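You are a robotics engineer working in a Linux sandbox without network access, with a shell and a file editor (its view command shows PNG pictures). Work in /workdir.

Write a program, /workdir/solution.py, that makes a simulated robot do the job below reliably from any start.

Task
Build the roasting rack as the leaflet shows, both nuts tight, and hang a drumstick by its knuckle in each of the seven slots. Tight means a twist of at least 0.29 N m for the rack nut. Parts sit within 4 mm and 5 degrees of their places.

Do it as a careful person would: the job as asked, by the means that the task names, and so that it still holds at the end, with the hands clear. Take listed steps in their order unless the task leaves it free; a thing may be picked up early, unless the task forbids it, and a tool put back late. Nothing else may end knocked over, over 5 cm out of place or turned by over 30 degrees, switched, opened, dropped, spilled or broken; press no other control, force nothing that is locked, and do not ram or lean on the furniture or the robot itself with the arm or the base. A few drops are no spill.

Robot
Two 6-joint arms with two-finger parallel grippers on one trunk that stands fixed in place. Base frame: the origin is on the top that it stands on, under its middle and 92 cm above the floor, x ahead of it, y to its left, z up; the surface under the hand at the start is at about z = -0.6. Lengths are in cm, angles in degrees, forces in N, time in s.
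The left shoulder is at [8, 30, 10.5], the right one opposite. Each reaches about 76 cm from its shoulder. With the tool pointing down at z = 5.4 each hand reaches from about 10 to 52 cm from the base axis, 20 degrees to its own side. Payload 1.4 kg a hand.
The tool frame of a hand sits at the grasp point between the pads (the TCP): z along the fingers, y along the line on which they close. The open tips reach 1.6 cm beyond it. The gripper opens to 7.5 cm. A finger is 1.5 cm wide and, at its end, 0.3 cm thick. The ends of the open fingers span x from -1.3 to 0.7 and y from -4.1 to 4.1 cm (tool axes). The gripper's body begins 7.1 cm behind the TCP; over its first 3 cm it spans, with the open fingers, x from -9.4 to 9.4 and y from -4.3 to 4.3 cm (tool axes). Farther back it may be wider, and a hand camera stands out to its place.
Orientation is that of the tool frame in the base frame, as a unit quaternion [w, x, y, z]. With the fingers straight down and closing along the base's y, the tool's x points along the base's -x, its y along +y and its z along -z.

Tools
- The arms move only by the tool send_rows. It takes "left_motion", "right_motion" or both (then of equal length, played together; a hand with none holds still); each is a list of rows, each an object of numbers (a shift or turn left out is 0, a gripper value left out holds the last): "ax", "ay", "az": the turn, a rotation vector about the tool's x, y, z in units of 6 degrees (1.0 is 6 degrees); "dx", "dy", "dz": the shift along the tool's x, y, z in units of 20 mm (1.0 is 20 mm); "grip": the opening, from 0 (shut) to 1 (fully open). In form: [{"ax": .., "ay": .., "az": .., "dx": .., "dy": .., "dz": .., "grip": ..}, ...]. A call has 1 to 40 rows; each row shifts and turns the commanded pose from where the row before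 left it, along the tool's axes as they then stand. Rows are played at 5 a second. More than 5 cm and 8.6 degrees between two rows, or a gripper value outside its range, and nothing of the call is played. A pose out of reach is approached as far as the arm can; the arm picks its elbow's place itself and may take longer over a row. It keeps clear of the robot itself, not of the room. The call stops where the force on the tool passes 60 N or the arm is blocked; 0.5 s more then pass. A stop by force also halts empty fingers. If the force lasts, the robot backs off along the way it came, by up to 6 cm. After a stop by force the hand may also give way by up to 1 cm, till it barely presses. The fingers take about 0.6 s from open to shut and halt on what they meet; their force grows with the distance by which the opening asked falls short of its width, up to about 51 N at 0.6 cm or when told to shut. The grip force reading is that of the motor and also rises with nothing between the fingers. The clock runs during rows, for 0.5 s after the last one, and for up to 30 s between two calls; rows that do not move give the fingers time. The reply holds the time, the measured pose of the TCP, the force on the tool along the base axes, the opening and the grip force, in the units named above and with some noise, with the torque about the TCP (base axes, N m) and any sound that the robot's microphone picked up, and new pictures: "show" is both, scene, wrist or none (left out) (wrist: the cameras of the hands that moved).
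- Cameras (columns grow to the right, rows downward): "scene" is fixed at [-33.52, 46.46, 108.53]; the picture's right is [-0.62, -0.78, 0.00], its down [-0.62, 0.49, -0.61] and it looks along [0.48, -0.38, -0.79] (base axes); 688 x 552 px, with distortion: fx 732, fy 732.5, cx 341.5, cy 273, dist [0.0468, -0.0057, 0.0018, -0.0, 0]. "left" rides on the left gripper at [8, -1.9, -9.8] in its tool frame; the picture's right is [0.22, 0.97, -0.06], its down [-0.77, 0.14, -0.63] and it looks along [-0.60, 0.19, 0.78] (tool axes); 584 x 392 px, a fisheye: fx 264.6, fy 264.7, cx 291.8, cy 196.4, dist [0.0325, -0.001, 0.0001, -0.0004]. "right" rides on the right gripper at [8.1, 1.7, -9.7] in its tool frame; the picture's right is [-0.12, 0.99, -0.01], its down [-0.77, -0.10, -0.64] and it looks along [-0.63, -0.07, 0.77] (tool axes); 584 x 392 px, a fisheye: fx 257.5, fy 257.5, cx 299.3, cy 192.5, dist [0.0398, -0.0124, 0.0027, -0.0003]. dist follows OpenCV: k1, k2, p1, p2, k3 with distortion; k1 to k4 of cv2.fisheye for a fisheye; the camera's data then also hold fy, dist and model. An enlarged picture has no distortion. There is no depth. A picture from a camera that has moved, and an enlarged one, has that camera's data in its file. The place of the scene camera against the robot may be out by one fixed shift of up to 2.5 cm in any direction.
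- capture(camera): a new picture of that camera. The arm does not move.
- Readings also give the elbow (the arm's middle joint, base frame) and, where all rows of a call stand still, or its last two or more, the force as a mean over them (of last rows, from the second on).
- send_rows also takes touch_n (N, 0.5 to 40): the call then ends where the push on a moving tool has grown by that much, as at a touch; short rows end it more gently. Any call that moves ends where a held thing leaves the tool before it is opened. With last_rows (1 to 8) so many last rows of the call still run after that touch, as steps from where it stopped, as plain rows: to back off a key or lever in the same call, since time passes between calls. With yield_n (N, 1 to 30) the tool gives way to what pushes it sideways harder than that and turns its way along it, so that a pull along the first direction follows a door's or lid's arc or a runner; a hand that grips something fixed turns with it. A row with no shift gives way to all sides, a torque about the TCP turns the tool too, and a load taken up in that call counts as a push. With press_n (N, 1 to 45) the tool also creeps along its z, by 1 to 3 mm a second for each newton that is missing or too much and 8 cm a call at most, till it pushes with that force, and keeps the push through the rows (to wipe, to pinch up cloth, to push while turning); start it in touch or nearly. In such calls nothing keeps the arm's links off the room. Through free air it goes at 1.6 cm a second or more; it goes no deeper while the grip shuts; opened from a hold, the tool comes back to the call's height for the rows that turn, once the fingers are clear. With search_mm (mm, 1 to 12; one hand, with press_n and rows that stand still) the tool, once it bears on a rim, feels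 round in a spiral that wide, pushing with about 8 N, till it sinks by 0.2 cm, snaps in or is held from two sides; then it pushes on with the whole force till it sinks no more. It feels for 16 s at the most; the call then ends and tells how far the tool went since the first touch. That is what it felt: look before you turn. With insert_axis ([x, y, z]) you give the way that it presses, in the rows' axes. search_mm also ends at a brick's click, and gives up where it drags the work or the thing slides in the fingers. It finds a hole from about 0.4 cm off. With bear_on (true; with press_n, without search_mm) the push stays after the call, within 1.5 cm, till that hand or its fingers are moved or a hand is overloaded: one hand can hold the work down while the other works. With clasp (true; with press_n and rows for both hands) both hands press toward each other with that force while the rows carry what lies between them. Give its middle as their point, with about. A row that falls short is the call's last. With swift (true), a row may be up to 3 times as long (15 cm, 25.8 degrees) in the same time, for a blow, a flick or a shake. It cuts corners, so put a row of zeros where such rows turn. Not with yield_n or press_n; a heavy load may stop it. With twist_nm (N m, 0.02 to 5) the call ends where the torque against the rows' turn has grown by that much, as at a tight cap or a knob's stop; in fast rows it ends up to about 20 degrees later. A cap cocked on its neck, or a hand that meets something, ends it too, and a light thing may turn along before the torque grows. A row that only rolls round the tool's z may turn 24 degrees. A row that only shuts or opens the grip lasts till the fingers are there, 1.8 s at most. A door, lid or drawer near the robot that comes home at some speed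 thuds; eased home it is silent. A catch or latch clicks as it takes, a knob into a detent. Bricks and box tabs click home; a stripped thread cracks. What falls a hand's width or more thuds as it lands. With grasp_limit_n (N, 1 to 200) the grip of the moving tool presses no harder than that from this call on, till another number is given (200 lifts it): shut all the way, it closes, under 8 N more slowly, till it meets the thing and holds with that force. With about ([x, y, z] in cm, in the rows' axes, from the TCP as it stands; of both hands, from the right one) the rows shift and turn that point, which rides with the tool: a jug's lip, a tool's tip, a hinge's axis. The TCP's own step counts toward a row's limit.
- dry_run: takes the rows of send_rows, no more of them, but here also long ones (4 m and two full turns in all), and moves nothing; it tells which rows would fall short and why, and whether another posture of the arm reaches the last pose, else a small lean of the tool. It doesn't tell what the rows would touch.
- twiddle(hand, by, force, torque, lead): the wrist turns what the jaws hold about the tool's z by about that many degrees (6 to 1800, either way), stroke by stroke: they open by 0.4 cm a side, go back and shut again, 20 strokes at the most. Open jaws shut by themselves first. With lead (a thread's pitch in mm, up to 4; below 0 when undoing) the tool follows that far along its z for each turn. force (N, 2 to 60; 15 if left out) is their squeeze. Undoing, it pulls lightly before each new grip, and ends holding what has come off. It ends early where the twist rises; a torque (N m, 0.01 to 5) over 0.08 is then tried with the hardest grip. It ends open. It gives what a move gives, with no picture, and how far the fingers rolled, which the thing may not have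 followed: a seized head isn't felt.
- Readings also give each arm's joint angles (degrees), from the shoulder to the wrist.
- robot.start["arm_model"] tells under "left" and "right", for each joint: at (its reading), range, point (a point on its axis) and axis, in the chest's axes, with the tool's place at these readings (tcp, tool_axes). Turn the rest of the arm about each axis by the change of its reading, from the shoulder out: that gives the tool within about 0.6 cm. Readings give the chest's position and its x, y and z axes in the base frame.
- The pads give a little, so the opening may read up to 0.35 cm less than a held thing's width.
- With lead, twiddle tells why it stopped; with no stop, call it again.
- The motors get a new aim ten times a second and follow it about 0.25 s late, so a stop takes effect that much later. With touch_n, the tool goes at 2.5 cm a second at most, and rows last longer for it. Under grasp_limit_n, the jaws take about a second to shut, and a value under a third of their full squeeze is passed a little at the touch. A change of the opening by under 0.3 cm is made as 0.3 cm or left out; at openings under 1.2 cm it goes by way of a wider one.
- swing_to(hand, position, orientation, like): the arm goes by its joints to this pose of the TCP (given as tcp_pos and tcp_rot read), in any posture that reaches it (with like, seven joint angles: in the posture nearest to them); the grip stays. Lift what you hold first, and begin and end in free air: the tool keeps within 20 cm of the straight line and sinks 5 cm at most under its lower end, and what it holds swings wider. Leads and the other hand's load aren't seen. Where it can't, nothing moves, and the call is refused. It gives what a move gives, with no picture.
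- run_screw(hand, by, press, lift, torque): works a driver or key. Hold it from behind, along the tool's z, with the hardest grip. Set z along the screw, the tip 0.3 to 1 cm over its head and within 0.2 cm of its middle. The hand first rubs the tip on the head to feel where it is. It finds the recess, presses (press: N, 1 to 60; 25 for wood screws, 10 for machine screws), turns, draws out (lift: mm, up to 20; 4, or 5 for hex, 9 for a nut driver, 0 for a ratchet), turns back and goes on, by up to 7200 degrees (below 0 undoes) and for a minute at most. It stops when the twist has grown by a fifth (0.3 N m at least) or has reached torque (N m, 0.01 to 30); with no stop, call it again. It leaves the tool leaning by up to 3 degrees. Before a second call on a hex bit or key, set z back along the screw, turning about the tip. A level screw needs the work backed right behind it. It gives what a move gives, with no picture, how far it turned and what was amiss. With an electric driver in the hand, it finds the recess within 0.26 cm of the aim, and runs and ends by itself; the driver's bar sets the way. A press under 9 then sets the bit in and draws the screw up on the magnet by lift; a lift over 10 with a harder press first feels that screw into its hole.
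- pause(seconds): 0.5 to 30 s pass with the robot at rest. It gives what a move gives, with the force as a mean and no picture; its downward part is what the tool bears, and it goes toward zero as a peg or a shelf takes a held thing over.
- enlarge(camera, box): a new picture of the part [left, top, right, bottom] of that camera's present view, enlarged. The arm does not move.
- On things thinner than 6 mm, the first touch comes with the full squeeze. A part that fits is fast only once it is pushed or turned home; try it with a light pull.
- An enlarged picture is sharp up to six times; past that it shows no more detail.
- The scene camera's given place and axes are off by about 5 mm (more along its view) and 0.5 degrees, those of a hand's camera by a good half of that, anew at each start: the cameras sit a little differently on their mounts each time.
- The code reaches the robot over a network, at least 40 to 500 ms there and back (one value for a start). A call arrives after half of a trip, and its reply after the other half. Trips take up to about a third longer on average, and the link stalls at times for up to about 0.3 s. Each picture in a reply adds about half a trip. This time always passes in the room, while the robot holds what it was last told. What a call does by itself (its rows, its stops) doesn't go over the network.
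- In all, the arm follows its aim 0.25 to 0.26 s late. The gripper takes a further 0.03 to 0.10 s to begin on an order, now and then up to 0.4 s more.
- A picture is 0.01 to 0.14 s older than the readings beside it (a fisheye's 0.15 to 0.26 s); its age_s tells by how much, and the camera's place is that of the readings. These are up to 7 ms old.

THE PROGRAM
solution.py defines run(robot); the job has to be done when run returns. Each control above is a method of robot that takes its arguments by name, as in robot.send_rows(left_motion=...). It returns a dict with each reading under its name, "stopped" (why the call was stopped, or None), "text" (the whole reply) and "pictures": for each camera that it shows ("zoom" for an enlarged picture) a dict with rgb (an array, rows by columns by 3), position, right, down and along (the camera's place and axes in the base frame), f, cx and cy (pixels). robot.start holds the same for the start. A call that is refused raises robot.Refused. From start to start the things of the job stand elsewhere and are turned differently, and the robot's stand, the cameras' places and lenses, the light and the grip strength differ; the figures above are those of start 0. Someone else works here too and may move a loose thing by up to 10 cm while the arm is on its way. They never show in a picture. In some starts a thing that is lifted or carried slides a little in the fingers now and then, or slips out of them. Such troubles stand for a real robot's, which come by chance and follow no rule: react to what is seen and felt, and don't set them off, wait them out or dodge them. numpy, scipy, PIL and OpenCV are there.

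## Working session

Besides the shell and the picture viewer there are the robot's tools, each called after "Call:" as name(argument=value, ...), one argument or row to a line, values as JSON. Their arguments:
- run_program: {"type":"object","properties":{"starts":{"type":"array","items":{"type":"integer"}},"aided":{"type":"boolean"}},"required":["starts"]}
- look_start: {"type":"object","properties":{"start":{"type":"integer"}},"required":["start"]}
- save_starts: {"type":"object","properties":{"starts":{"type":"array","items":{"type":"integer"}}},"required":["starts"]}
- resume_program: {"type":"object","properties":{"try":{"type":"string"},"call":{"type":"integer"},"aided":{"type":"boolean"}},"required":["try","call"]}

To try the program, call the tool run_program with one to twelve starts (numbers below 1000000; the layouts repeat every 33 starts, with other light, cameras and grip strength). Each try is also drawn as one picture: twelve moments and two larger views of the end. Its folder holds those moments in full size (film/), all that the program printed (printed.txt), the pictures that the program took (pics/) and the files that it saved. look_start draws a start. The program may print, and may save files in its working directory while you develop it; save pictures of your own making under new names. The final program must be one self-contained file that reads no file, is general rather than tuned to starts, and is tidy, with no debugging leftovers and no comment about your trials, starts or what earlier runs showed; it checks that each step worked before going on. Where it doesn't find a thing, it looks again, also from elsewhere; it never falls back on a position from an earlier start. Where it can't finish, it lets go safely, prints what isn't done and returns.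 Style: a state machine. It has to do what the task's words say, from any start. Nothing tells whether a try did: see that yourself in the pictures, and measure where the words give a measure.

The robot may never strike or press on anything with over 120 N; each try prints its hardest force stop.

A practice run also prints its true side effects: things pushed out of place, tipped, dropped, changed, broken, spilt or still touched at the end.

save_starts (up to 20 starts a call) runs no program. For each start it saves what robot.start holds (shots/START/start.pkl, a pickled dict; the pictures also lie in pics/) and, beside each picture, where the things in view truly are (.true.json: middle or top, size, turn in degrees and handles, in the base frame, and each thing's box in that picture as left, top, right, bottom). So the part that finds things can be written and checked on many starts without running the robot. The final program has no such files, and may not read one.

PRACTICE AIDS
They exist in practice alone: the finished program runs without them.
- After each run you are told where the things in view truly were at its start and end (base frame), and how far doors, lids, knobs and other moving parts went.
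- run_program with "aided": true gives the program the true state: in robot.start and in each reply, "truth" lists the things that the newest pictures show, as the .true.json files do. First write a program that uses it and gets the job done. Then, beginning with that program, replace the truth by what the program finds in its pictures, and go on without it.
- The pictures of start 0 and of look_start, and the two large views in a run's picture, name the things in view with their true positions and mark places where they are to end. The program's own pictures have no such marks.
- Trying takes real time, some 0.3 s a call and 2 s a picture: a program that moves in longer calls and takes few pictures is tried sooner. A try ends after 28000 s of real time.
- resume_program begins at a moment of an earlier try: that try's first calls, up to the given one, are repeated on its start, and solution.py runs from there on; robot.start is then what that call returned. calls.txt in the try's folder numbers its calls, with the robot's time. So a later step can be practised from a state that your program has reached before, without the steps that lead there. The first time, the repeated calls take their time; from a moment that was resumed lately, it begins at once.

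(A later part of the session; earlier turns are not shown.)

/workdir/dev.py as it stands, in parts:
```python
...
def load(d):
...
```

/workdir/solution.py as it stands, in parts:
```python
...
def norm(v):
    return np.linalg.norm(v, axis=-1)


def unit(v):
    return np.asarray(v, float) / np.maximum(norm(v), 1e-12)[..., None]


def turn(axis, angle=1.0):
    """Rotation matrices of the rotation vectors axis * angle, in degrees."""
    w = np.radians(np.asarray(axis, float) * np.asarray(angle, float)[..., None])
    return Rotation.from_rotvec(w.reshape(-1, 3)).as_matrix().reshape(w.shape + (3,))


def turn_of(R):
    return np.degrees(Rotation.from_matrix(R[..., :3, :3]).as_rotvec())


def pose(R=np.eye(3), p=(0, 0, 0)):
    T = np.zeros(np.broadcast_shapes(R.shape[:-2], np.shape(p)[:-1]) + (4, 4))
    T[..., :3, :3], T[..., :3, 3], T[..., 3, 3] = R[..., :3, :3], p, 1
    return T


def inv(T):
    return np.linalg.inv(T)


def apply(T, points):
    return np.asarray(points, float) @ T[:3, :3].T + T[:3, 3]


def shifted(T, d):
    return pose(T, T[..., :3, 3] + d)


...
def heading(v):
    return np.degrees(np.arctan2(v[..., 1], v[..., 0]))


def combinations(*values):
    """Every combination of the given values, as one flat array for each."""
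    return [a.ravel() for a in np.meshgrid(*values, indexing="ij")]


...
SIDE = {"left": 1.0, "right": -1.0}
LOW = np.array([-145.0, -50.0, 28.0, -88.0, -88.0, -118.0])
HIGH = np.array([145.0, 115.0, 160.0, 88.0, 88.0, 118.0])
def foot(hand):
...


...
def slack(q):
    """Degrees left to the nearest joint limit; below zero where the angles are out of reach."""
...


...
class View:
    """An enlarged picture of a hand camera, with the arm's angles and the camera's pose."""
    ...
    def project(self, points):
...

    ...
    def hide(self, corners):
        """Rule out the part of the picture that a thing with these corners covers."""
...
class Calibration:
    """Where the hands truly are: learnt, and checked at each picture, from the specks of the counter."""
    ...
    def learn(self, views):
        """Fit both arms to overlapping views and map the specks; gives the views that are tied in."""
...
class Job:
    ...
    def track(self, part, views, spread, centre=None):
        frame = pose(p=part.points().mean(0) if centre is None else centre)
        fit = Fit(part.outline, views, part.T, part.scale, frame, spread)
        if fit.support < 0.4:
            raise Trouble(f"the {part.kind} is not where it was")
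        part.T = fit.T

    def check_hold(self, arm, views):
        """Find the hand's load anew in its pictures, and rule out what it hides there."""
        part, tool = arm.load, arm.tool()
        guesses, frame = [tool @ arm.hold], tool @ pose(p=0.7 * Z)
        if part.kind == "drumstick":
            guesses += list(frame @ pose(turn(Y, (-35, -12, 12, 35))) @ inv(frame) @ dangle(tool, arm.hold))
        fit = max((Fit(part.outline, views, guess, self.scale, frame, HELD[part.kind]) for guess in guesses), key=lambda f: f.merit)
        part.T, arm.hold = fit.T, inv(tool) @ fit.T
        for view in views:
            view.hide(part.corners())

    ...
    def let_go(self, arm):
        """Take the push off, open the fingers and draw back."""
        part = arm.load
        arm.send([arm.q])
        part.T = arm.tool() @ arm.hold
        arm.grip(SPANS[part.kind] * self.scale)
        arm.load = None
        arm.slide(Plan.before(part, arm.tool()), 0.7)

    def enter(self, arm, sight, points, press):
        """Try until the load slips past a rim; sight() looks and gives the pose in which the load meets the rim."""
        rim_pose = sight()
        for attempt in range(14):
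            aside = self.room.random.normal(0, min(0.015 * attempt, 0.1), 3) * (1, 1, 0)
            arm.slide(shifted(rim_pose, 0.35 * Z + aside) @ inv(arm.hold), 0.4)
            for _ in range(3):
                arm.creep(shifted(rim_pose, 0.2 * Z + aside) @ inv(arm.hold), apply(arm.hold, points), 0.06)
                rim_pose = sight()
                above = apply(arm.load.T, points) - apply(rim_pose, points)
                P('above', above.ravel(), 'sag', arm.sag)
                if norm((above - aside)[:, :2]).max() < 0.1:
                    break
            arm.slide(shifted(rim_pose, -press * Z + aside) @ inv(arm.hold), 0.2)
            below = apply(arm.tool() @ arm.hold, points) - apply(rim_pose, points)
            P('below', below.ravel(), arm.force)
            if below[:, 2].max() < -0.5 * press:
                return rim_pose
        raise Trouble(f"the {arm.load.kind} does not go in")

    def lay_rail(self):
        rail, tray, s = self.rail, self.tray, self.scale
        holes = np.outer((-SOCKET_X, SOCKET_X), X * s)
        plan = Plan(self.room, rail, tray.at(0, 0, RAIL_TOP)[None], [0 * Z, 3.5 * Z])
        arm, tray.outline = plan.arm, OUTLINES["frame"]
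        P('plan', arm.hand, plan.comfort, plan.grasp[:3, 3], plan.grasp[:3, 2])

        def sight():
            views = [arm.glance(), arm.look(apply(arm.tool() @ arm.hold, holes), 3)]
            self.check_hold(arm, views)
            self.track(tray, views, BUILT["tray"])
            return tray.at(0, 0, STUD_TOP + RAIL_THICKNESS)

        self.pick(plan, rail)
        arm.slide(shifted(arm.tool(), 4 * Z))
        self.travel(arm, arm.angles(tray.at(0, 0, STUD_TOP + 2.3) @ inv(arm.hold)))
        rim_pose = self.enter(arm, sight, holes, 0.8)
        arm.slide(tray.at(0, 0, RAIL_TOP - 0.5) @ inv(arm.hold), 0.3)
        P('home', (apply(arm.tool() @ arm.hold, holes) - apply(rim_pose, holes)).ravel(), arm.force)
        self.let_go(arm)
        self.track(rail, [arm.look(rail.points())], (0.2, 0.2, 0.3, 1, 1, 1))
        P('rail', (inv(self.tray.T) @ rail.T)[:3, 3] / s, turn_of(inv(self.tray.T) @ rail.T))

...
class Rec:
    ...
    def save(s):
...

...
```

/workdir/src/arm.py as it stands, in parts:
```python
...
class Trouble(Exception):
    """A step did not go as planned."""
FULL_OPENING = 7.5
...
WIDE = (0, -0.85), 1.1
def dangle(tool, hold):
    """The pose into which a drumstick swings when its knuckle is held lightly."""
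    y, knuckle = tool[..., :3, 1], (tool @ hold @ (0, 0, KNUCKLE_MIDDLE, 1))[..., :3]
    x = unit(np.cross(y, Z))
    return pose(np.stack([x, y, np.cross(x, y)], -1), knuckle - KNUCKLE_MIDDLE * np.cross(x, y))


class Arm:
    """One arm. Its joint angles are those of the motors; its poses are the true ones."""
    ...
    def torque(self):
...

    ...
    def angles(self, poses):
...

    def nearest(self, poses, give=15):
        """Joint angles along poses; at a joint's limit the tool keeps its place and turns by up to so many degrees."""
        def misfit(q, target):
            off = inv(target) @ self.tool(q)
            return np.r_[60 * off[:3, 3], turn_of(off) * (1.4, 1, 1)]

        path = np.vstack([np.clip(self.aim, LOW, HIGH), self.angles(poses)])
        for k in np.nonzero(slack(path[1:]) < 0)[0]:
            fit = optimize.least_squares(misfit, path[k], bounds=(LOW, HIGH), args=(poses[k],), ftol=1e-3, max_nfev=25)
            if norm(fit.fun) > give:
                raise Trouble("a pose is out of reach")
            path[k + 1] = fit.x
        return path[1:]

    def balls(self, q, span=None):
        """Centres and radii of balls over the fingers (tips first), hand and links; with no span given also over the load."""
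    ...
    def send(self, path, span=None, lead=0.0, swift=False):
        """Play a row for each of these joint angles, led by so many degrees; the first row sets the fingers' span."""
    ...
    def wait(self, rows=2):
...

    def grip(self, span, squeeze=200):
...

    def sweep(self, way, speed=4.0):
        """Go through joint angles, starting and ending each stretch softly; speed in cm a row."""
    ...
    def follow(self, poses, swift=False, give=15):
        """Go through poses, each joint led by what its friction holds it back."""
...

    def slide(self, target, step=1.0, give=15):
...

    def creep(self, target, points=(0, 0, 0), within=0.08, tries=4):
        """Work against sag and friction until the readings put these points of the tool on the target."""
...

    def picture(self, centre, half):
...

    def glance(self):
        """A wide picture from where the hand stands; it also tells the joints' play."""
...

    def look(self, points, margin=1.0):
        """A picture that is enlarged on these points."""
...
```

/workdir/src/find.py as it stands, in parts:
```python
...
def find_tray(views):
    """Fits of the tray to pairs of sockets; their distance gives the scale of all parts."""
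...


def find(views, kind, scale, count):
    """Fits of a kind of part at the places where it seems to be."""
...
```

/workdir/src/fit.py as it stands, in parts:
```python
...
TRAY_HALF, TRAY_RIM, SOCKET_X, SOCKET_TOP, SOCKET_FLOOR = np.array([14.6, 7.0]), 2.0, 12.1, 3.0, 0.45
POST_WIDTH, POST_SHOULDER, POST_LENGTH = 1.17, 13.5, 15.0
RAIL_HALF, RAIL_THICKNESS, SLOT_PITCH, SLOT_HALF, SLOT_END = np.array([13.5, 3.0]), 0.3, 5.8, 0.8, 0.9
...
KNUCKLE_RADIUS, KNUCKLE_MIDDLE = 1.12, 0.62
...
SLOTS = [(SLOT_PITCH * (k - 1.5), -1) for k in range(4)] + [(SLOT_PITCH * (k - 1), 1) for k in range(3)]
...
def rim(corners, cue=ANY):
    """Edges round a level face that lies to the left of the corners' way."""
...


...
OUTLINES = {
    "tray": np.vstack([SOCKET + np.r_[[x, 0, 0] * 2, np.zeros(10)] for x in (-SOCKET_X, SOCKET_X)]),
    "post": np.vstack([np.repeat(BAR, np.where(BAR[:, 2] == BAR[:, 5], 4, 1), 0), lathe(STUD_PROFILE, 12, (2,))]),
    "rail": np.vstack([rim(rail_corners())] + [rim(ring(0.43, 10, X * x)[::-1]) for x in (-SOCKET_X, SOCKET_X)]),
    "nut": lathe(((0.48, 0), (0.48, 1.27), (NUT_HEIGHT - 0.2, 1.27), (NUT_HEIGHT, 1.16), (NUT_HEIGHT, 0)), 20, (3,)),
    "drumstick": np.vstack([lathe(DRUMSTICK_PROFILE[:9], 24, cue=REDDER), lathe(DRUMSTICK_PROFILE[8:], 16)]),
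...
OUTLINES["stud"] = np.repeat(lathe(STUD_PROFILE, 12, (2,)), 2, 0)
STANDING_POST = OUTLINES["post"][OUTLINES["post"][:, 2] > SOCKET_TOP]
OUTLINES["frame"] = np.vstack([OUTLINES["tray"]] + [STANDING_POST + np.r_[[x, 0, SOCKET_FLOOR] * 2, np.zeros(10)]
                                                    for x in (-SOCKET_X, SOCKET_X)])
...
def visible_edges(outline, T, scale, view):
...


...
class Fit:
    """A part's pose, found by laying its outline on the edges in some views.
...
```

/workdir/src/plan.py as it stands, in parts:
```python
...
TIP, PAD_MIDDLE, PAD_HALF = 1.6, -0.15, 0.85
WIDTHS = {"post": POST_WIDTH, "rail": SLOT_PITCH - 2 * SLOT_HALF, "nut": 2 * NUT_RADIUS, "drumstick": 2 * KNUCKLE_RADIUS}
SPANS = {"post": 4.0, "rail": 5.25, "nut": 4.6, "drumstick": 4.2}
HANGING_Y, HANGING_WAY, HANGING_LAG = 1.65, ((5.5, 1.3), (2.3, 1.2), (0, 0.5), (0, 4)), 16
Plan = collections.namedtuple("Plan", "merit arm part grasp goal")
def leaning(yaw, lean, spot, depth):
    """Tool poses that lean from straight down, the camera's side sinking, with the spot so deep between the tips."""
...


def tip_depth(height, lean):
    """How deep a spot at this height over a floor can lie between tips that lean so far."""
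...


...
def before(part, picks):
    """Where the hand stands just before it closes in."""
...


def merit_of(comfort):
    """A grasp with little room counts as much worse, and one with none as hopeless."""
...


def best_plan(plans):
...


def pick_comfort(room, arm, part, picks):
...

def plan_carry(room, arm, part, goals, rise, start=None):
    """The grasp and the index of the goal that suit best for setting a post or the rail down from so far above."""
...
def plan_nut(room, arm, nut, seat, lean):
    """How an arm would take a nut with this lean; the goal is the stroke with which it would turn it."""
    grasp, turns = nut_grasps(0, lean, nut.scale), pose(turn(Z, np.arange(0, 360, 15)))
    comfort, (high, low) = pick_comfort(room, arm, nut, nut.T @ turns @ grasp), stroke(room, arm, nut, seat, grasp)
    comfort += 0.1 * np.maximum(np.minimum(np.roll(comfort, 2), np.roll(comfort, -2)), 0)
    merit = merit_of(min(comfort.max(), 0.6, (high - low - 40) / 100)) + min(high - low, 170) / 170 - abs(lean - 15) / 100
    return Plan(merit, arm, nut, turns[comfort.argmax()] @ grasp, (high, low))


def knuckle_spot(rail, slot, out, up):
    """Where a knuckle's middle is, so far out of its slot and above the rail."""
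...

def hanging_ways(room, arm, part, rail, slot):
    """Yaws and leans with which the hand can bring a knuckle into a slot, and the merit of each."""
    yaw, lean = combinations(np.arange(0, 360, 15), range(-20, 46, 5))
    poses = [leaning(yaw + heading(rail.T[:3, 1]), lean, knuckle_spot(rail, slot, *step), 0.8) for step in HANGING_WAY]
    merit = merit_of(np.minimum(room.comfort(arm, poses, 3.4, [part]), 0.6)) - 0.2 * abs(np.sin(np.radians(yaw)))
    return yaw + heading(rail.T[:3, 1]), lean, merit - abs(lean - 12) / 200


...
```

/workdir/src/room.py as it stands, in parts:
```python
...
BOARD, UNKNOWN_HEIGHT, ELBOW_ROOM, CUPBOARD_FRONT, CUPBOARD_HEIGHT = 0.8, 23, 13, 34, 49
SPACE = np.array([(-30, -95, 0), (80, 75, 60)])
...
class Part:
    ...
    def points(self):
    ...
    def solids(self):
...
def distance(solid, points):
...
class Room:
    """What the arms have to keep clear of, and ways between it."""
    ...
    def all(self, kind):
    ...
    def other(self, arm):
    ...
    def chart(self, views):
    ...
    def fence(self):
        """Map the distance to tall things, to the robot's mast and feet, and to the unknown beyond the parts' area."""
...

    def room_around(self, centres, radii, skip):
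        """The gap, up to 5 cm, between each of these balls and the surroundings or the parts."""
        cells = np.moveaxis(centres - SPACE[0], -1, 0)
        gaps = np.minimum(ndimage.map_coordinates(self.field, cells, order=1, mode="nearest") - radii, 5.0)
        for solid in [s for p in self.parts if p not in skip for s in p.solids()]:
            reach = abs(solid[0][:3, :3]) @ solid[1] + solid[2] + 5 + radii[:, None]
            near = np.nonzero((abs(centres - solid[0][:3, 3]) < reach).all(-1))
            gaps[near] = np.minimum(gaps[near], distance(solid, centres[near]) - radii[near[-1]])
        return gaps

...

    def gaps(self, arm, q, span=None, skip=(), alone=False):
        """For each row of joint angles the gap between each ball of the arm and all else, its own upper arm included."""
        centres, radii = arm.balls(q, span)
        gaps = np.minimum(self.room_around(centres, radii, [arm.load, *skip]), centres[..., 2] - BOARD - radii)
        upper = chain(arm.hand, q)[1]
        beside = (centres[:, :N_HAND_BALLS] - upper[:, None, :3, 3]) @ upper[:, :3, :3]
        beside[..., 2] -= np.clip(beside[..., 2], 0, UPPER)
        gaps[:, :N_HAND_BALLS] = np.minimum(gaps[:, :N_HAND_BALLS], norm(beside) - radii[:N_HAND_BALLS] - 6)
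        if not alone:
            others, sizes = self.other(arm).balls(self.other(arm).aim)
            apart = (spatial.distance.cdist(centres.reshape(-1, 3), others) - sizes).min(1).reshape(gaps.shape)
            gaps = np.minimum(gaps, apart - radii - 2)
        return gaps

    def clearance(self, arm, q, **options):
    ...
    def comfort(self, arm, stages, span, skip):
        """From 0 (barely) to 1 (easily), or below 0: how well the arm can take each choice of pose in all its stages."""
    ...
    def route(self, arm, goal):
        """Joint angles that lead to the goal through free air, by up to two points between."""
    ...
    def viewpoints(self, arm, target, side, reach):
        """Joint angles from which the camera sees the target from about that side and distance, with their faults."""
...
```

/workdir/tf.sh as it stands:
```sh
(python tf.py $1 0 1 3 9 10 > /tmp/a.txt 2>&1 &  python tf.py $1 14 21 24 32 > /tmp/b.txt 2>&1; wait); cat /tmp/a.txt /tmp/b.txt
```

```bash
cd /workdir && python - <<'E'
s=open('/workdir/src/plan.py').read()
a=s.index('def hanging_ways(')
s=s[:a]+'''def hanging_ways(room, arm, rail, slot):
    """Yaws and leans with which the hand can bring a knuckle into a slot, and the merit of each."""
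    yaw, lean = combinations(np.arange(0, 360, 15), range(-20, 46, 5))
    poses = [leaning(yaw + heading(rail.T[:3, 1]), lean, knuckle_spot(rail, slot, *step), 0.8) for step in HANGING_WAY]
    merit = merit_of(np.minimum(room.comfort(arm, poses, 3.4, []), 0.6)) - 0.2 * abs(np.sin(np.radians(yaw)))
    return yaw + heading(rail.T[:3, 1]), lean, merit - abs(lean - 12) / 200


def knuckle_picks(room, arm, part):
    """Tool poses that take a lying drumstick, the leans at which it will then hang straight, and the merit of each."""
    side, lean, roll = combinations((1, -1), range(-30, 41, 10), (0, -15, 15))
    knuckle, axis = part.at(0, 0, KNUCKLE_MIDDLE)[:3, 3], part.T[:3, 2]
    picks = pose(turn(axis, roll), knuckle) @ leaning(
        heading(np.outer(side, axis)), lean, np.zeros(3), tip_depth(1.05 * part.scale - abs(roll) / 50, lean))
    merit = merit_of(np.minimum(pick_comfort(room, arm, part, picks), 0.6)) - abs(lean) / 200 - abs(roll) / 50
    return picks, lean + side * HANGING_LAG, merit


def plan_drumstick(room, rail, slots):
    """Share the loose drumsticks out among the free slots; gives the best plan for a slot of the first open row."""
    loose = [p for p in room.all("drumstick") if p.seat is None]
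    picks = {(arm, part): knuckle_picks(room, arm, part) for arm in room.arms for part in loose}
    ways = {(arm, slot): hanging_ways(room, arm, rail, slot) for arm in room.arms for slot in slots}

    def plan(arm, part, slot):
        (poses, straight, here), (_, leans, there) = picks[arm, part], ways[arm, slot]
        merit = here + (there - abs(straight[:, None] - leans) / 80).max(1) - 0.2 * part.failures
        return Plan(merit.max(), arm, part, inv(part.T) @ poses[merit.argmax()], slot)

    table = [[max((plan(arm, part, slot) for arm in room.arms), key=lambda p: p.merit) for slot in slots] for part in loose]
    pairs = zip(*optimize.linear_sum_assignment([[p.merit for p in row] for row in table], maximize=True))
    return best_plan(table[i][j] for i, j in pairs if slots[j][1] == slots[0][1])
'''
open('/workdir/src/plan.py','w').write(s)
E
cat >> src/fit.py <<'E'


def refit(outline, views, guess, scale, frame, spread):
    """A fit near the guess or, where that is clearly better, farther from it."""
    near = Fit(outline, views, guess, scale, frame, spread)
    if near.support > 0.85:
        return near
    far = Fit(outline, views, guess, scale, frame, np.multiply(spread, 4))
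    far = Fit(outline, views, far.T, scale, frame, spread)
    return far if far.support > near.support + 0.1 else near
E
cat > src/job.py <<'E'


# ----------------------------------------------------------------- handling
SQUEEZE = {"post": 200, "rail": 200, "nut": 25, "drumstick": 3}
RAIL_TOP, STUD_TOP = SOCKET_FLOOR + POST_SHOULDER + RAIL_THICKNESS, SOCKET_FLOOR + POST_LENGTH
# How far a part may be from where it is thought to be: as it lies, in the fingers, and in the rack.
LYING = {"post": (0.25, 0.25, 0.02, 0.1, 0.1, 8), "rail": (0.25, 0.25, 0.03, 0.1, 0.1, 1), "nut": (0.25, 0.25, 0.02, 0, 0, 0),
         "drumstick": (0.25, 0.25, 0.05, 0.5, 0.5, 3)}
HELD = {"post": (0.06, 0.04, 0.06, 0.3, 0.7, 0.3), "rail": (0.1, 0.05, 0.1, 0.5, 2, 0.5), "nut": (0.08, 0.05, 0.08, 0.5, 2, 0.5),
        "drumstick": (0.15, 0.05, 0.15, 2, 7, 2), "knuckle": (0.06, 0.03, 0.06, 0.5, 1, 0.5)}
BUILT = {"tray": (0.2, 0.2, 0.01, 0, 0, 0.7), "post": (0.15, 0.15, 0.1, 0.5, 0.5, 1), "rail": (0.25, 0.25, 0.02, 0.4, 0.4, 1),
         "nut": (0.15, 0.15, 0.06, 0, 0, 0), "drumstick": (0.2, 0.2, 0.03, 1, 1, 0)}


class Lost(Trouble):
    def __init__(self, part):
        super().__init__(f"the {part.kind} is not where it was")
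        self.part = part


class Hands:
    """Looking at, taking and setting down parts."""

    def __init__(self, robot):
        self.calibration = Calibration(robot.start)
        self.arms = [Arm(robot, hand, self.calibration) for hand in SIDE]
        self.room = Room(self.arms)
        self.tray = self.rail = self.scale = None

    def holder(self):
        return next((arm for arm in self.arms if arm.load), None)

    def park(self, arm):
        side = SIDE[arm.hand]
        rest = np.array([side * np.clip(1.5 * (side * self.tray.T[1, 3] - 6), 0, 40) if self.tray else 0, -20, 84, 86, 0, 0])
        if norm(rest - arm.aim) > 1:
            arm.sweep(self.room.route(arm, rest))

    def travel(self, arm, q):
        self.park(self.room.other(arm))
        arm.sweep(self.room.route(arm, q), 2.5 if arm.load else 4.0)

    def go_to(self, arm, target):
        self.travel(arm, arm.nearest(target[None])[0])

    def inspect(self, points, side, reach, margin):
        """A wide and an enlarged picture of some points, from about that side, by the hand that can take them best."""
        target = np.reshape(points, (-1, 3)).mean(0)
        choices = [c for arm in self.arms for c in self.room.viewpoints(arm, target, side, reach)]
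        if not choices:
            return []
        _, arm, q = min(choices, key=lambda c: c[0])
        self.travel(arm, q)
        return [arm.glance(), arm.look(points, margin)]

    def move_rack(self, change):
        for part in self.room.parts:
            if part.seat is not None:
                part.T = change @ part.T

    def track(self, part, views, spread, centre=None, outline=None):
        """Find a part anew near its place; with the tray or the fitted rail, the whole rack goes along."""
        frame = pose(p=part.points().mean(0) if centre is None else centre)
        fit = refit(OUTLINES[outline or part.kind], views, part.T, part.scale, frame, spread)
        of_rack = part.seat is not None and part in (self.tray, self.rail)
        if fit.support < (0.5 if part.seat is None else 0.4):
            raise Lost(self.tray if of_rack else part)
        if of_rack:
            level = [pose(turn(Z, heading(T[:3, 0])), T[:3, 3] * (1, 1, 0)) for T in (fit.T, part.T)]
            self.move_rack(level[0] @ inv(level[1]))
        part.T = fit.T

    def grips(self, arm, part):
        return -0.45 < arm.opening - WIDTHS[part.kind] * self.scale < 0.3

    def check_hold(self, arm, views, outline=None):
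        """Find the hand's load anew in its pictures, and rule out what it hides there."""
        part, tool, outline = arm.load, arm.tool(), outline or arm.load.kind
        guess, frame = tool @ arm.hold, tool @ pose(p=0.7 * Z)
        if outline == "drumstick":
            swings = [guess, *(frame @ pose(turn(Y, (-35, -12, 12, 35))) @ inv(frame) @ dangle(tool, arm.hold))]
            fit = max((Fit(OUTLINES[outline], views, T, self.scale, frame, HELD[outline]) for T in swings), key=lambda f: f.merit)
        else:
            fit = refit(OUTLINES[outline], views, guess, self.scale, frame, HELD[outline])
        if fit.support < 0.35 or not self.grips(arm, part):
            raise Trouble(f"the {part.kind} is not in the fingers as it should be")
        part.T, arm.hold = fit.T, inv(tool) @ fit.T
        for view in views:
            view.hide(apply(part.T, OUTLINES[outline][:, :3] * self.scale))

    def fetch(self, plan):
        """Look at the part from close by, take it and lift it; a drumstick is raised about its thick end."""
        arm, part, spread = plan.arm, plan.part, LYING[plan.part.kind]
        P('fetch', part.kind, part.T[:3, 3], arm.hand, float(plan.merit), plan.goal, 'z', (part.T @ plan.grasp)[:3, 2])
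        arm.grip(SPANS[part.kind] * self.scale)
        self.go_to(arm, before(part, part.T @ plan.grasp))
        expected = part.points()
        self.track(part, [arm.look(part.points(), 3)], spread)
        if norm(part.points() - expected).max() > 1.2:
            raise Trouble(f"the {part.kind} has moved")
        if part.kind == "rail":
            arm.slide(shifted(part.T @ plan.grasp, 1.7 * Z))
            self.track(part, [arm.glance()], spread)
            arm.creep(shifted(part.T @ plan.grasp, 1.7 * Z))
        elif norm(part.points() - expected).max() > 0.4:
            arm.slide(before(part, part.T @ plan.grasp))
        arm.slide(part.T @ plan.grasp, 0.7)
        arm.creep(part.T @ plan.grasp)
        P('miss', (inv(part.T @ plan.grasp) @ arm.tool())[:3, 3], arm.force, 'sag', arm.sag)
        arm.grip(0, SQUEEZE[part.kind])
        P('open', arm.opening - WIDTHS[part.kind] * self.scale)
        if not self.grips(arm, part):
            raise Lost(part)
        self.track(part, [arm.look(part.points(), 2)], np.multiply(spread, (0.5, 0.5, 0.5, 2, 2, 0.5)))
        tool, arc = arm.tool(), np.radians(np.arange(0, 61, 6))
        rises = np.outer(np.arange(0, 4.3, 0.6), Z)
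        if part.kind == "drumstick":
            rises = 9 * (np.outer(np.cos(arc) - 1, unit(part.T[:3, 2] * (1, 1, 0))) + np.outer(np.sin(arc), Z))
            rises = np.vstack([rises, rises[-1] + np.outer(np.arange(1, 5), Z * self.scale)])
        arm.load, arm.hold, arm.lift = part, inv(tool) @ part.T, shifted(tool, rises)
        P('hold', (arm.hold @ plan.grasp)[:3, 3], turn_of(arm.hold @ plan.grasp))
        arm.follow(arm.lift[1:], give=60)

    def let_go(self, arm, span=None):
        """Take the push off, open the fingers and draw back."""
        part = arm.load
        arm.send([arm.q])
        part.T = arm.tool() @ arm.hold
        arm.grip((span or SPANS[part.kind]) * self.scale, arm.squeeze)
        arm.load = None
        arm.slide(before(part, arm.tool()), 0.7, give=40)

    def put_back(self, arm):
        self.go_to(arm, arm.lift[-1])
        arm.follow(arm.lift[::-1], give=60)
        self.let_go(arm)

    def enter(self, arm, sight, points, press):
        """Try until the load slips past a rim; sight() looks and gives the pose in which the load meets the rim."""
        rim_pose = sight()
        for attempt in range(14):
            aside = self.room.random.normal(0, min(0.015 * attempt, 0.1), 3) * (1, 1, 0)
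            arm.slide(shifted(rim_pose, 0.35 * Z + aside) @ inv(arm.hold), 0.4)
            for _ in range(3):
                arm.creep(shifted(rim_pose, 0.2 * Z + aside) @ inv(arm.hold), apply(arm.hold, points), 0.06)
                rim_pose = sight()
                above = apply(arm.load.T, points) - apply(rim_pose, points)
                P('above', above.ravel(), 'sag', arm.sag)
                if norm((above - aside)[:, :2]).max() < 0.1:
                    break
            arm.slide(shifted(rim_pose, -press * Z + aside) @ inv(arm.hold), 0.2)
            below = apply(arm.tool() @ arm.hold, points) - apply(rim_pose, points)
            P('below', below.ravel(), arm.force)
            if below[:, 2].max() < -0.5 * press:
                return rim_pose
            if below[:, 2].min() > 0.1:
                arm.hold = inv(arm.tool()) @ shifted(arm.tool() @ arm.hold, -below[:, 2].min() * Z)
        raise Trouble(f"the {arm.load.kind} does not go in")


# ------------------------------------------------------------------ the job
# Angles of the right arm from which its camera looks over the counter; the left arm mirrors them.
SURVEY = np.array([(3, -8, 82, 84, 0, 0), (22, -12, 84, 86, -25, 60), (8, -5, 79, 86, 20, -100), (20, -12, 88, 76, 0, 20),
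                   (30, 0, 74, 86, -25, 110), (38, 5, 69, 86, 25, -50), (48, 15, 59, 76, -10, 30), (55, -5, 83, 82, -30, -20),
                   (50, 12, 62, 86, 10, -112), (65, 12, 64, 86, -25, 85)], float)
COUNTS = {"rail": 1, "drumstick": 7, "post": 2, "nut": 2}
PITCH, TWIST_AIM, TWIST_ENOUGH = 0.1, 0.39, 0.33
MOST_TROUBLES, MOST_SEARCHES = 30, 6


class Job(Hands):
    """The state machine: each state is a method that returns the name of the next one."""

    def __init__(self, robot):
        super().__init__(robot)
        self.missing, self.tight, self.troubles, self.searches = [], set(), [], 0
        self.part, self.checked = None, False

    def run(self):
        state = "rise"
        while state:
            P('STATE', state); self.state = state; checkpoint(state, self)
            try:
                state = getattr(self, state)()
            except Trouble as trouble:
                print(f"{state}: {trouble}")
                P('TROUBLE', state, trouble)
                self.troubles.append(trouble)
                state = "recover" if len(self.troubles) < MOST_TROUBLES else "finish"

    # Finding the parts
    def rise(self):
        """Lift the hands to where their cameras can look over the counter."""
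        shares = np.arange(1, 11) / 10
        self.arms[0].grip(1.1)
        for arm in self.arms:
            T = arm.tool()
            pitches = turn(unit(np.cross(T[:3, 3] - foot(arm.hand), Z)), 35 * shares)
            arm.send(arm.nearest(pose(pitches @ T[:3, :3], T[:3, 3] + np.outer(shares, Z) * (25 - T[2, 3]))))
            arm.grip(1.1)
            arm.sweep([self.outlooks(arm)[0]])
        return "survey"

    @staticmethod
    def outlooks(arm):
        return SURVEY * np.where([1, 0, 0, 0, 1, 1], -SIDE[arm.hand], 1)

    def scan(self):
        views = []
        for arm in self.arms[::-1]:
            for q in self.outlooks(arm) + self.room.random.normal(0, 3 * min(self.searches, 2), SURVEY.shape) * (1, 0, 0, 0, 0, 0):
                arm.sweep([q])
                views.append(arm.picture(*WIDE))
            arm.sweep([self.outlooks(arm)[0]])
        return views

    def survey(self):
        """Calibrate the arms on the counter, and find the parts and the tall things around them."""
        views = self.calibration.learn(self.scan())
        self.views = views
        tray = max(find_tray(views), key=lambda f: f.merit, default=None)
        if tray is None or tray.support < 0.7:
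            self.searches += 1
            return "survey" if self.searches < 3 else "finish"
        self.scale, self.tray = tray.scale, Part("tray", tray.T, tray.scale)
        self.tray.seat = 0
        self.room.parts.append(self.tray)
        self.missing = [Part(kind, self.tray.at(0, 14, 0), self.scale) for kind, count in COUNTS.items() for _ in range(count)]
        self.rail = self.missing[0]
        self.adopt(views, "rail")
        self.adopt(views, "drumstick")
        self.room.chart(views)
        self.room.fence()
        views += self.look_round(self.tray.at(0, 14, 6)[:3, 3], 32)
        self.adopt(views, "post")
        self.adopt(views, "nut")
        return "choose"

    def look_round(self, centre, reach):
        sides = turn(Z, self.room.random.uniform(0, 120) + np.arange(3) * 120) @ (0.6, 0, 1)
        return [view for side in sides for view in self.inspect(centre, side, reach, 17)]

    def adopt(self, views, kind):
        """Give the missing parts of a kind the best of the free places at which the views show one."""
        wanted = [p for p in self.missing if p.kind == kind]
        fits = find_tray(views) if kind == "tray" else find(views, kind, self.scale, COUNTS[kind] + 5)
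        for fit in sorted(fits, key=lambda f: -f.merit):
            P('cand', kind, fit.T[:3, 3], fit.T[:3, 2], float(fit.merit), fit.support)
            if wanted and fit.support > 0.55 and (kind == "tray" or self.room.overlap(wanted[0], fit.T) < 0.45):
                part = wanted.pop(0)
                if kind == "tray":
                    self.move_rack(fit.T @ inv(part.T))
                part.T = fit.T
                self.missing.remove(part)
                self.room.parts.append(part)
                P('adopt', kind, fit.T[:3, 3], fit.T[:3, 2], float(fit.merit), fit.support)
        self.room.fence()

    def search(self):
        """Look for a missing part: where it was last, then at ever other places round the tray."""
        part, self.searches = self.missing[0], self.searches + 1
        if self.searches > MOST_SEARCHES:
            return "finish"
        places = [part.T, self.tray.at(22, 6, 0), self.tray.at(-22, 6, 0), self.tray.at(0, 14, 0), self.tray.at(0, -6, 0), part.T]
        self.adopt(self.look_round(places[self.searches - 1][:3, 3] * (1, 1, 0) + 3 * Z, 32), part.kind)
        if part not in self.missing:
            self.searches = 0
        return "choose"

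    def choose(self):
        """The leaflet's next step."""
        def loose(kind):
            return any(p.seat is None for p in self.room.all(kind))

        if self.missing:
            return "search"
        if loose("post"):
            return "stand_post"
        if loose("rail"):
            return "lay_rail"
        if len(self.tight) < COUNTS["nut"]:
            return "fit_nut"
        return "hang_drumstick" if loose("drumstick") else "check"

    def candidates(self, kind):
        """The arms and parts among which to choose: just the one that is held, if there is one."""
        if self.holder():
            return [(self.holder(), self.holder().load)]
        return [(arm, part) for arm in self.arms for part in self.room.all(kind) if part.seat is None]

    def free_seats(self, kind, seats):
        return [seat for seat in seats if seat not in [p.seat for p in self.room.all(kind)]]

    def take(self, plan):
        self.part = plan.part
        if not plan.arm.load and plan.part.seat is None:
            self.fetch(plan)
        return plan.arm, plan.part

    # Building the rack
    def stand_post(self):
        tray, depth = self.tray, SOCKET_TOP - SOCKET_FLOOR
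        xs, yaws = combinations(self.free_seats("post", (-SOCKET_X, SOCKET_X)), range(0, 360, 90))
        seats = pose(turn(Z, yaws), (np.outer(xs, X) + SOCKET_FLOOR * Z) * self.scale)
        plan = best_plan(plan_carry(self.room, arm, post, tray.T @ seats, 5) for arm, post in self.candidates("post"))
        arm, post = self.take(plan)

        def over_floor(height):
            return shifted(tray.T @ seats[plan.goal], height * self.scale * Z)

        def sight():
            mouth = over_floor(depth)[:3, 3]
            views = [arm.glance(), arm.look([mouth, (arm.tool() @ arm.hold)[:3, 3]], 2.5)]
            self.check_hold(arm, views)
            self.track(tray, views, BUILT["tray"], mouth)
            return over_floor(depth)

        self.go_to(arm, over_floor(depth + 2.5) @ inv(arm.hold))
        self.enter(arm, sight, [(0, 0, 0)], 1.0)
        arm.slide(over_floor(-1.2) @ inv(arm.hold), 0.4)
        P('home', (inv(over_floor(0)) @ arm.tool() @ arm.hold)[:3, 3], arm.force)
        if (inv(over_floor(0)) @ arm.tool() @ arm.hold)[2, 3] > 0.35:
            raise Trouble("the post does not go home")
        post.seat = xs[plan.goal]
        self.let_go(arm)
        post.T = over_floor(0)
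        self.track(post, [arm.look(post.points())], BUILT["post"], post.T[:3, 3], "standing post")
        return "choose"

    def turn_rail(self, merit):
        """Set the rail down across the tray, if from there it can be laid with more than this merit."""
        rail, room = self.rail, self.room
        yaw, x, shift = combinations([*range(45, 136, 15), *range(-135, -44, 15)], (-3, 0, 3), (-3, 0, 3))
        stops = self.tray.T @ pose(turn(Z, yaw), np.outer(x, X) + (TRAY_RIM + RAIL_THICKNESS) * self.scale * Z) @ pose(p=np.outer(shift, X))
        stops = [T for T in stops if room.room_for(rail, T, [self.tray]) > 1]
        goal, choices = self.tray.at(0, 0, RAIL_TOP)[None], []
        for T in stops:
            onward = max(plan_carry(room, arm, rail, goal, 3.5, T).merit for arm in self.arms)
            if onward > merit:
                plans = [plan_carry(room, arm, rail, T[None], 4) for arm in self.arms]
                choices += [p._replace(merit=min(p.merit, onward) - 0.03 * norm((inv(self.tray.T) @ T)[:2, 3]), goal=T) for p in plans]
        plan = max(choices, key=lambda p: p.merit, default=None)
        if plan is None or plan.merit < merit:
            return False
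        arm, _ = self.take(plan)
        self.go_to(arm, shifted(plan.goal, 4 * Z) @ inv(arm.hold))
        self.check_hold(arm, [arm.glance()])
        arm.slide(shifted(plan.goal, -0.3 * Z) @ inv(arm.hold), 0.5)
        self.let_go(arm)
        self.track(rail, [arm.glance()], (0.25, 0.25, 0.1, 1, 1, 1))
        return True

    def lay_rail(self):
        """Lay the rail on the studs with its four slots to the front."""
        tray, holes = self.tray, np.outer((-SOCKET_X, SOCKET_X), X * self.scale)
        plans = [plan_carry(self.room, arm, rail, tray.at(0, 0, RAIL_TOP)[None], 3.5) for arm, rail in self.candidates("rail")]
        merit = max(p.merit for p in plans)
        P('rail merit', float(merit))
        if merit < 0.1 and not self.holder() and self.turn_rail(max(merit + 0.2, -2)):
            return "choose"
        arm, rail = self.take(best_plan(plans))

        def sight():
            views = [arm.glance(), arm.look(apply(arm.tool() @ arm.hold, holes), 3)]
            self.check_hold(arm, views)
            self.track(tray, views, BUILT["tray"], outline="frame")
            return tray.at(0, 0, STUD_TOP + RAIL_THICKNESS)

        self.go_to(arm, tray.at(0, 0, STUD_TOP + 2.3) @ inv(arm.hold))
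        self.enter(arm, sight, holes, 0.8)
        arm.slide(tray.at(0, 0, RAIL_TOP - 0.5) @ inv(arm.hold), 0.3)
        P('home', (apply(arm.tool() @ arm.hold, holes) - apply(tray.at(0, 0, RAIL_TOP), holes)).ravel(), arm.force)
        self.let_go(arm)
        rail.T = tray.at(0, 0, RAIL_TOP)
        self.track(rail, [arm.look(rail.points())], (0.2, 0.2, 0.1, 1, 1, 1))
        P('rail', (inv(tray.T) @ rail.T)[:3, 3] / self.scale, turn_of(inv(tray.T) @ rail.T))
        if norm(apply(rail.T, holes) - apply(tray.at(0, 0, RAIL_TOP), holes)).max() > 0.7:
            raise Trouble("the rail is not on both studs")
        rail.seat, rail.T = 0, tray.at(0, 0, RAIL_TOP)
        return "choose"

    def fit_nut(self):
        begun = [(arm, nut) for arm in self.arms for nut in self.room.all("nut") if nut.seat is not None and nut not in self.tight]
        x = begun[0][1].seat if begun else self.free_seats("nut", (SOCKET_X, -SOCKET_X))[0]
        plan = best_plan(plan_nut(self.room, arm, nut, self.rail.at(x, 0, 0), lean)
                         for arm, nut in begun or self.candidates("nut") for lean in range(5, 36, 5))
        arm, nut = self.take(plan)
        post = next(p for p in self.room.all("post") if p.seat == x)
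        if arm.load:
            self.start_nut(arm, post, *plan.goal[1:])
        self.screw(arm, nut, post, *plan.goal)
        self.tight.add(nut)
        arm.slide(before(nut, arm.tool()), give=40)
        return "choose"

    def start_nut(self, arm, post, high, low):
        """Measure the stud from two sides, set the nut on it and give it a first turn."""
        nut, views = arm.load, []

        def on_stud(yaw, height=0.0):
            return pose(turn(Z, heading(self.rail.T[:3, 0]) + yaw), post.at(0, 0, POST_LENGTH)[:3, 3] + height * Z)

        def sight():
            views.extend([arm.glance(), arm.look(on_stud(0, 1.2)[:3, 3], 3.2)])
            self.check_hold(arm, views[-2:])
            return on_stud(high)

        for yaw in (max(high - 90, low), high):
            self.go_to(arm, on_stud(yaw, 1.8) @ inv(arm.hold))
            sight()
        self.track(self.rail, views, BUILT["rail"], on_stud(0)[:3, 3])
        post.T = self.rail.at(post.seat, 0, SOCKET_FLOOR - RAIL_TOP)
        self.track(post, views[1::2], (0.12, 0.12, 0.05, 0, 0, 0), outline="stud")
        self.enter(arm, sight, [(0, 0, 0)], 0.8)
        arm.follow(on_stud(np.linspace(high, low, 20), -0.9) @ inv(arm.hold))
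        nut.seat, nut.T, arm.load = post.seat, on_stud(0, -0.6), None

    def screw(self, arm, nut, post, grasp, high, low):
        """Run a nut down stroke by stroke: lightly and fast at first, then with a firm grip, feeling the twist."""
        idle, attempts = [arm.torque[2]], 0

        def at(yaw, press=0.0):
            floor = post.at(0, 0, RAIL_TOP - SOCKET_FLOOR)[2, 3]
            return pose(turn(Z, heading(self.rail.T[:3, 0]) + yaw), (*nut.T[:2, 3], floor + 0.4 - press)) @ grasp

        def gap():
            self.track(nut, [arm.glance(), arm.look(nut.points(), 3)], BUILT["nut"])
            P('gap', float(nut.T[2, 3] - post.at(0, 0, RAIL_TOP - SOCKET_FLOOR)[2, 3]), nut.T[:3, 3])
            return nut.T[2, 3] - post.at(0, 0, RAIL_TOP - SOCKET_FLOOR)[2, 3]

        for count in range(int(14 * 360 / (high - low))):
            arm.grip(3.8 * self.scale)
            now = high - heading((inv(arm.tool(arm.aim) @ inv(grasp)) @ at(high + 20) @ inv(grasp))[:3, 0]) % 360 + 20
            arm.follow(at(np.linspace(now, high, 2 + int(abs(high - now) / 16))[1:]), swift=True)
            if count % 3 == 0 or attempts:
                height = gap()
            arm.creep(at(high), within=0.1)
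            if height > 0.25:
                arm.grip(0, 12)
                arm.follow(at(np.linspace(high, low, 2 + (high - low) // 14)[1:], 0.4), swift=True)
                idle.append(arm.torque[2])
                P('fast', arm.opening, arm.force, arm.torque)
                height -= PITCH * (high - low) / 360
                continue
            twist = self.wrench(arm, lambda yaw: at(yaw, 2 + 0.7 * min(attempts, 2)), high, low, idle)
            attempts += twist > 0.2
            if twist > (TWIST_AIM if attempts < 3 else TWIST_ENOUGH):
                arm.grip(3.8 * self.scale)
                if gap() > 0.25:
                    raise Trouble("the nut is stuck above the rail")
                return
            if attempts > 4:
                break
        raise Trouble("the nut does not get tight")

    @staticmethod
    def wrench(arm, pressed, yaw, low, idle):
        """One firm stroke that bears down on the rack; it ends where the twist is enough or grows no more."""
        arm.grip(0)
        arm.slide(pressed(yaw), 0.5)
        twists = [0.0, 0.0]
        while yaw > low:
            yaw = max(yaw - np.clip((TWIST_AIM - twists[-1]) * 36, 3, 14), low)
            arm.follow([pressed(yaw)] * 2, swift=True)
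            twists.append(arm.torque[2] - np.median(idle))
            if max(twists) < 0.06:
                idle.append(arm.torque[2])
            steady = np.convolve(twists, (0.5, 0.5), "valid")
            if steady[-1] > TWIST_AIM or steady.max() > 0.2 and steady[-3:].max() < steady[:-3].max(initial=0) + 0.02:
                break
        P('wrench', float(yaw), np.array(twists[2:]), float(np.median(idle)), arm.opening, arm.force, (inv(pressed(yaw)) @ arm.tool())[:3, 3])
        arm.send([arm.q])
        return steady.max()

    # Hanging the drumsticks
    def hang_drumstick(self):
        rail, slots, arm = self.rail, self.free_seats("drumstick", SLOTS), self.holder()
        if arm:
            slot = max((s for s in slots if s[1] == slots[0][1]), key=lambda s: hanging_ways(self.room, arm, rail, s)[2].max())
        else:
            plan = plan_drumstick(self.room, rail, slots)
            (arm, _), slot = self.take(plan), plan.goal
        part, knuckle = arm.load, KNUCKLE_MIDDLE * self.scale * Z

        def sight(outline):
            views = [arm.glance(), arm.look((arm.tool() @ arm.hold)[:3, 3] - Z, 4)]
            self.check_hold(arm, views, outline)
            P('held', arm.opening, 'axis', part.T[:3, 2], apply(arm.hold, knuckle), 'at', apply(inv(rail.T), part.T[:3, 3]) / self.scale - (slot[0], 0, 0))
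            return views

        sight("drumstick")
        arm.squeeze = 6
        yaw, lean, merit = hanging_ways(self.room, arm, rail, slot)
        tools = leaning(yaw, lean, np.zeros(3), 0.0)
        tilts = (inv(rail.T) @ tools @ arm.hold)[:, :2, 2]
        tool = tools[np.argmax(merit - norm(tilts * (4, 1.5)))]

        def target(out, up):
            return shifted(tool, knuckle_spot(rail, slot, out, up) - apply(tool @ arm.hold, knuckle))

        self.go_to(arm, target(*HANGING_WAY[0]))
        self.track(rail, sight("drumstick"), BUILT["rail"], knuckle_spot(rail, slot, 0, 0))
        arm.slide(target(*HANGING_WAY[1]), 0.7)
        self.track(rail, sight("knuckle"), BUILT["rail"], knuckle_spot(rail, slot, 0, 0))
        arm.creep(target(*HANGING_WAY[1]))
        tips = apply(target(0, 0), [(PAD_MIDDLE + side * PAD_HALF, 0, TIP) for side in (-1, 1)])
        lowest = max(0.05 - apply(inv(rail.T), tips)[:, 2].min(), 0) / self.scale
        arm.slide(target(0, min(lowest + 0.6, HANGING_WAY[1][1])), 0.4)
        arm.slide(target(0, lowest), 0.3)
        arm.creep(target(0, lowest), within=0.15, tries=2)
        sight("knuckle")
        if norm(apply(part.T, knuckle) - knuckle_spot(rail, slot, 0, lowest)) > 0.5:
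            arm.slide(target(*HANGING_WAY[0]), 0.5)
            raise Trouble("the drumstick does not go into its slot")
        part.seat = slot
        self.let_go(arm, 3.6)
        part.T = rail.at(slot[0], slot[1] * HANGING_Y, 0)
        self.track(part, [arm.look(part.T[:3, 3], 4)], BUILT["drumstick"], part.T[:3, 3], "knuckle")
        P('hung', apply(inv(rail.T), part.T[:3, 3]) / self.scale - (slot[0], 0, 0))
        return "choose"

    # Ending
    def check(self):
        """Look over the finished rack once more."""
        for x in (-7, 7):
            views = self.inspect(self.rail.at(x, 0, 0)[:3, 3], 2 * Z - X, 20, 8)
            self.track(self.rail, views, BUILT["rail"])
            for part in self.room.all("nut") + self.room.all("drumstick"):
                if np.ravel(part.seat)[0] * x >= 0:
                    self.track(part, views, BUILT[part.kind], part.T[:3, 3], "knuckle" if part.kind == "drumstick" else None)
        self.checked = True
        return "finish"

    def lose(self, part):
        if part in self.room.parts:
            self.room.parts.remove(part)
            self.missing.append(part)
            self.tight.discard(part)
            part.seat = 0 if part is self.tray else None

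    def recover(self):
        """Note what is lost, open empty hands, and draw up from whatever they are close to."""
        if self.tray is None:
            return "finish"
        if self.part:
            self.part.failures += 1
        if isinstance(self.troubles[-1], Lost):
            self.lose(self.troubles[-1].part)
        for arm in self.arms:
            if arm.load:
                arm.wait(4)
                if not self.grips(arm, arm.load):
                    arm.load.T = arm.tool()
                    self.lose(arm.load)
                    arm.load = None
            if not arm.load and arm.span == 0:
                arm.grip(min(arm.opening + 1.2, FULL_OPENING))
            if self.room.clearance(arm, arm.q[None]) < 2 or arm.tool()[2, 3] < 17:
                arm.slide(shifted(arm.tool(), 5 * Z), 0.7, give=60)
        return "choose"

    def finish(self):
        """Set down what is still held, take the hands clear and tell what isn't done."""
        for arm in self.arms:
            with contextlib.suppress(Trouble):
                if arm.load:
                    self.put_back(arm)
                if self.tray:
                    self.park(arm)
        placed = collections.Counter(p.kind for p in self.room.parts if p.seat is not None and (p.kind != "nut" or p in self.tight))
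        left = [f"{count - placed[kind]} of {count} {kind}(s)" for kind, count in COUNTS.items() if placed[kind] < count]
        print("Done: the rack is built and loaded." if self.checked else "Not done: " + (", ".join(left) or "the last check"))


def run(robot):
    Job(robot).run()
E
python - <<'E'
s=open('/workdir/src/plan.py').read()
s=s.replace('''the goal is the stroke with which it would turn it."""''','''the goal is the grasp and the stroke with which it would turn it."""''')
s=s.replace('''    comfort += 0.1 *''','''    comfort += bool(arm.load) * 99 + 0.1 *''').replace("@ grasp, (high, low))","@ grasp, (grasp, high, low))")
open('/workdir/src/plan.py','w').write(s)
s=open('/workdir/src/job.py').read()
s=s.replace('''        nut, views = arm.load, []

''','''        nut, views = arm.load, []
        arm.hold = arm.hold @ pose(turn(Z, heading(inv(arm.hold)[:3, 1]) - 90))

''')
open('/workdir/src/job.py','w').write(s)
s=open('/workdir/src/room.py').read()
a=s.index('    def room_around('); b=s.index('    def gaps(')
s=s[:a]+'''    def to_surroundings(self, centres, radii):
        return ndimage.map_coordinates(self.field, np.moveaxis(centres - SPACE[0], -1, 0), order=1, mode="nearest") - radii

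    def to_parts(self, centres, radii, skip):
        """The gap, up to 5 cm, between each of these balls and the parts."""
        gaps = np.full(centres.shape[:-1], 5.0)
        for solid in [s for p in self.parts if p not in skip for s in p.solids()]:
            reach = abs(solid[0][:3, :3]) @ solid[1] + solid[2] + 5 + radii[:, None]
            near = np.nonzero((abs(centres - solid[0][:3, 3]) < reach).all(-1))
            gaps[near] = np.minimum(gaps[near], distance(solid, centres[near]) - radii[near[-1]])
        return gaps

    def overlap(self, part, T):
        return -self.to_parts(apply(T, part.balls[:, :3]), part.balls[:, 3], [part]).min()

    def room_for(self, part, T, skip):
        centres, radii = apply(T, part.balls[:, :3]), part.balls[:, 3]
        return min(self.to_parts(centres, radii, [part, *skip]).min(), self.to_surroundings(centres, radii).min())

'''+s[b:]
s=s.replace('''        gaps = np.minimum(self.room_around(centres, radii, [arm.load, *skip]), centres[..., 2] - BOARD - radii)
''','''        gaps = np.min([self.to_parts(centres, radii, [arm.load, *skip]), self.to_surroundings(centres, radii),
                       centres[..., 2] - BOARD - radii], 0)
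''')
open('/workdir/src/room.py','w').write(s)
s=open('/workdir/src/fit.py').read()
s=s.replace('''STANDING_POST = OUTLINES["post"]''','''OUTLINES["standing post"] = OUTLINES["post"]''').replace('[STANDING_POST + np.r_','[OUTLINES["standing post"] + np.r_')
open('/workdir/src/fit.py','w').write(s)
s=open('/workdir/src/arm.py').read()
s=s.replace('''        path = np.vstack([np.clip(self.aim, LOW, HIGH), self.angles(poses)])
        for k in np.nonzero(slack(path[1:]) < 0)[0]:
            fit = optimize.least_squares(misfit, path[k], bounds''','''        path = np.vstack([self.aim, self.angles(poses)])
        for k in np.nonzero(slack(path[1:]) < 0)[0]:
            guess = np.clip(path[k + 1] if slack(path[k + 1]) > -30 else path[k], LOW, HIGH)
            fit = optimize.least_squares(misfit, guess, bounds''')
open('/workdir/src/arm.py','w').write(s)
E
cat > src/dv.py <<'E'

import os as _os, traceback as _tb, sys as _sys, glob as _glob, json as _json
_out=open('out.txt','w'); _rob=None; _t0=_tm.time()
def P(*a): print('[%d]'%(len(_rob.log)-1),*['%.2f'%x if isinstance(x,float) else x for x in a],file=_out,flush=True)
_nfit=[0]
def show(s,guess):
    _nfit[0]+=1; D=inv(s.frame)@s.T@inv(guess)@s.frame; views=s.views
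    P('  fit%d'%_nfit[0],[n for n,o in OUTLINES.items() if o is s.outline][0],s.T[:3,3],'d',D[:3,3],turn_of(D),'sup',s.support,float(s.merit),s.pieces,''.join('L' if v.doubt<.1 else '-' for v in views))
    ims=[]
    for v in views[-3:]:
        im=v.rgb[...,::-1].copy()
        for e in visible_edges(s.outline,s.T,s.scale,v)[0]:
            cv2.polylines(im,[np.clip(v.project(apply(s.T,np.array([e[0]*.75+e[1]*.25,e[0]*.25+e[1]*.75])))*16,-1e6,1e6).astype(np.int32).reshape(-1,1,2)],False,(0,255,0),1,cv2.LINE_AA,4)
        ims.append(cv2.resize(im,(584,584)))
    if ims: cv2.imwrite('fit%03d.jpg'%_nfit[0],np.hstack(ims))
_refit=refit
def refit(o,v,guess,*a):
    f=_refit(o,v,guess,*a); show(f,guess); return f
def dump(o):
    if isinstance(o,Rec): return 'robot'
    if isinstance(o,type) and globals().get(o.__name__) is o: return 'class '+o.__name__
    if isinstance(o,Trouble): return 'trouble'
def checkpoint(name,J):
    V=J.__dict__.pop('views',None)
    if V: _pk.dump((J.calibration.__dict__,[v.__getstate__() for v in V],[]),open('cal.pkl','wb'))
    if name in('choose','rise','recover'): return
    P('time',_rob.log[-1][2].get('clock'),int(_tm.time()-_t0))
    p=_pk.Pickler(open('ck_%d.pkl'%(len(_rob.log)-1+OFFSET),'wb')); p.persistent_id=dump; p.dump(J); _rob.save()
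    if name==STOP: raise KeyboardInterrupt
def restore(f):
    u=_pk.Unpickler(open(f,'rb')); u.persistent_load=lambda i:_rob if i=='robot' else Trouble() if i=='trouble' else globals()[i[6:]]; return u.load()
View.__getstate__=lambda s:dict(s.__dict__,cache={})
def run(robot):
    global _rob
    _rob=robot=Rec(robot)
    try:
        if RESUME:
            J=restore('/workdir/runs/%s/ck_%d.pkl'%(RESUME,OFFSET)); st=J.state; Job.rise=lambda s:(HOOK(s) or st)
        else: J=Job(robot)
        J.run()
    except KeyboardInterrupt: pass
    except Exception: P(_tb.format_exc()); print('EXC')
    finally: robot.save()
def HOOK(J): pass
E
cat > b.sh <<'E'
#!/bin/bash
# b.sh [resume_run call [stop_state [hookfile]]]
cd /workdir; (for f in kin cam fit find arm room plan job rec dv $4; do cat src/$f.py; done; echo "RESUME,OFFSET,STOP='$1',${2:-0},'$3'") > solution.py; python -c "import ast;ast.parse(open('/workdir/solution.py').read())"; python -m pyflakes solution.py 2>/dev/null | head
E
./b.sh
```

```text
(no output)
```

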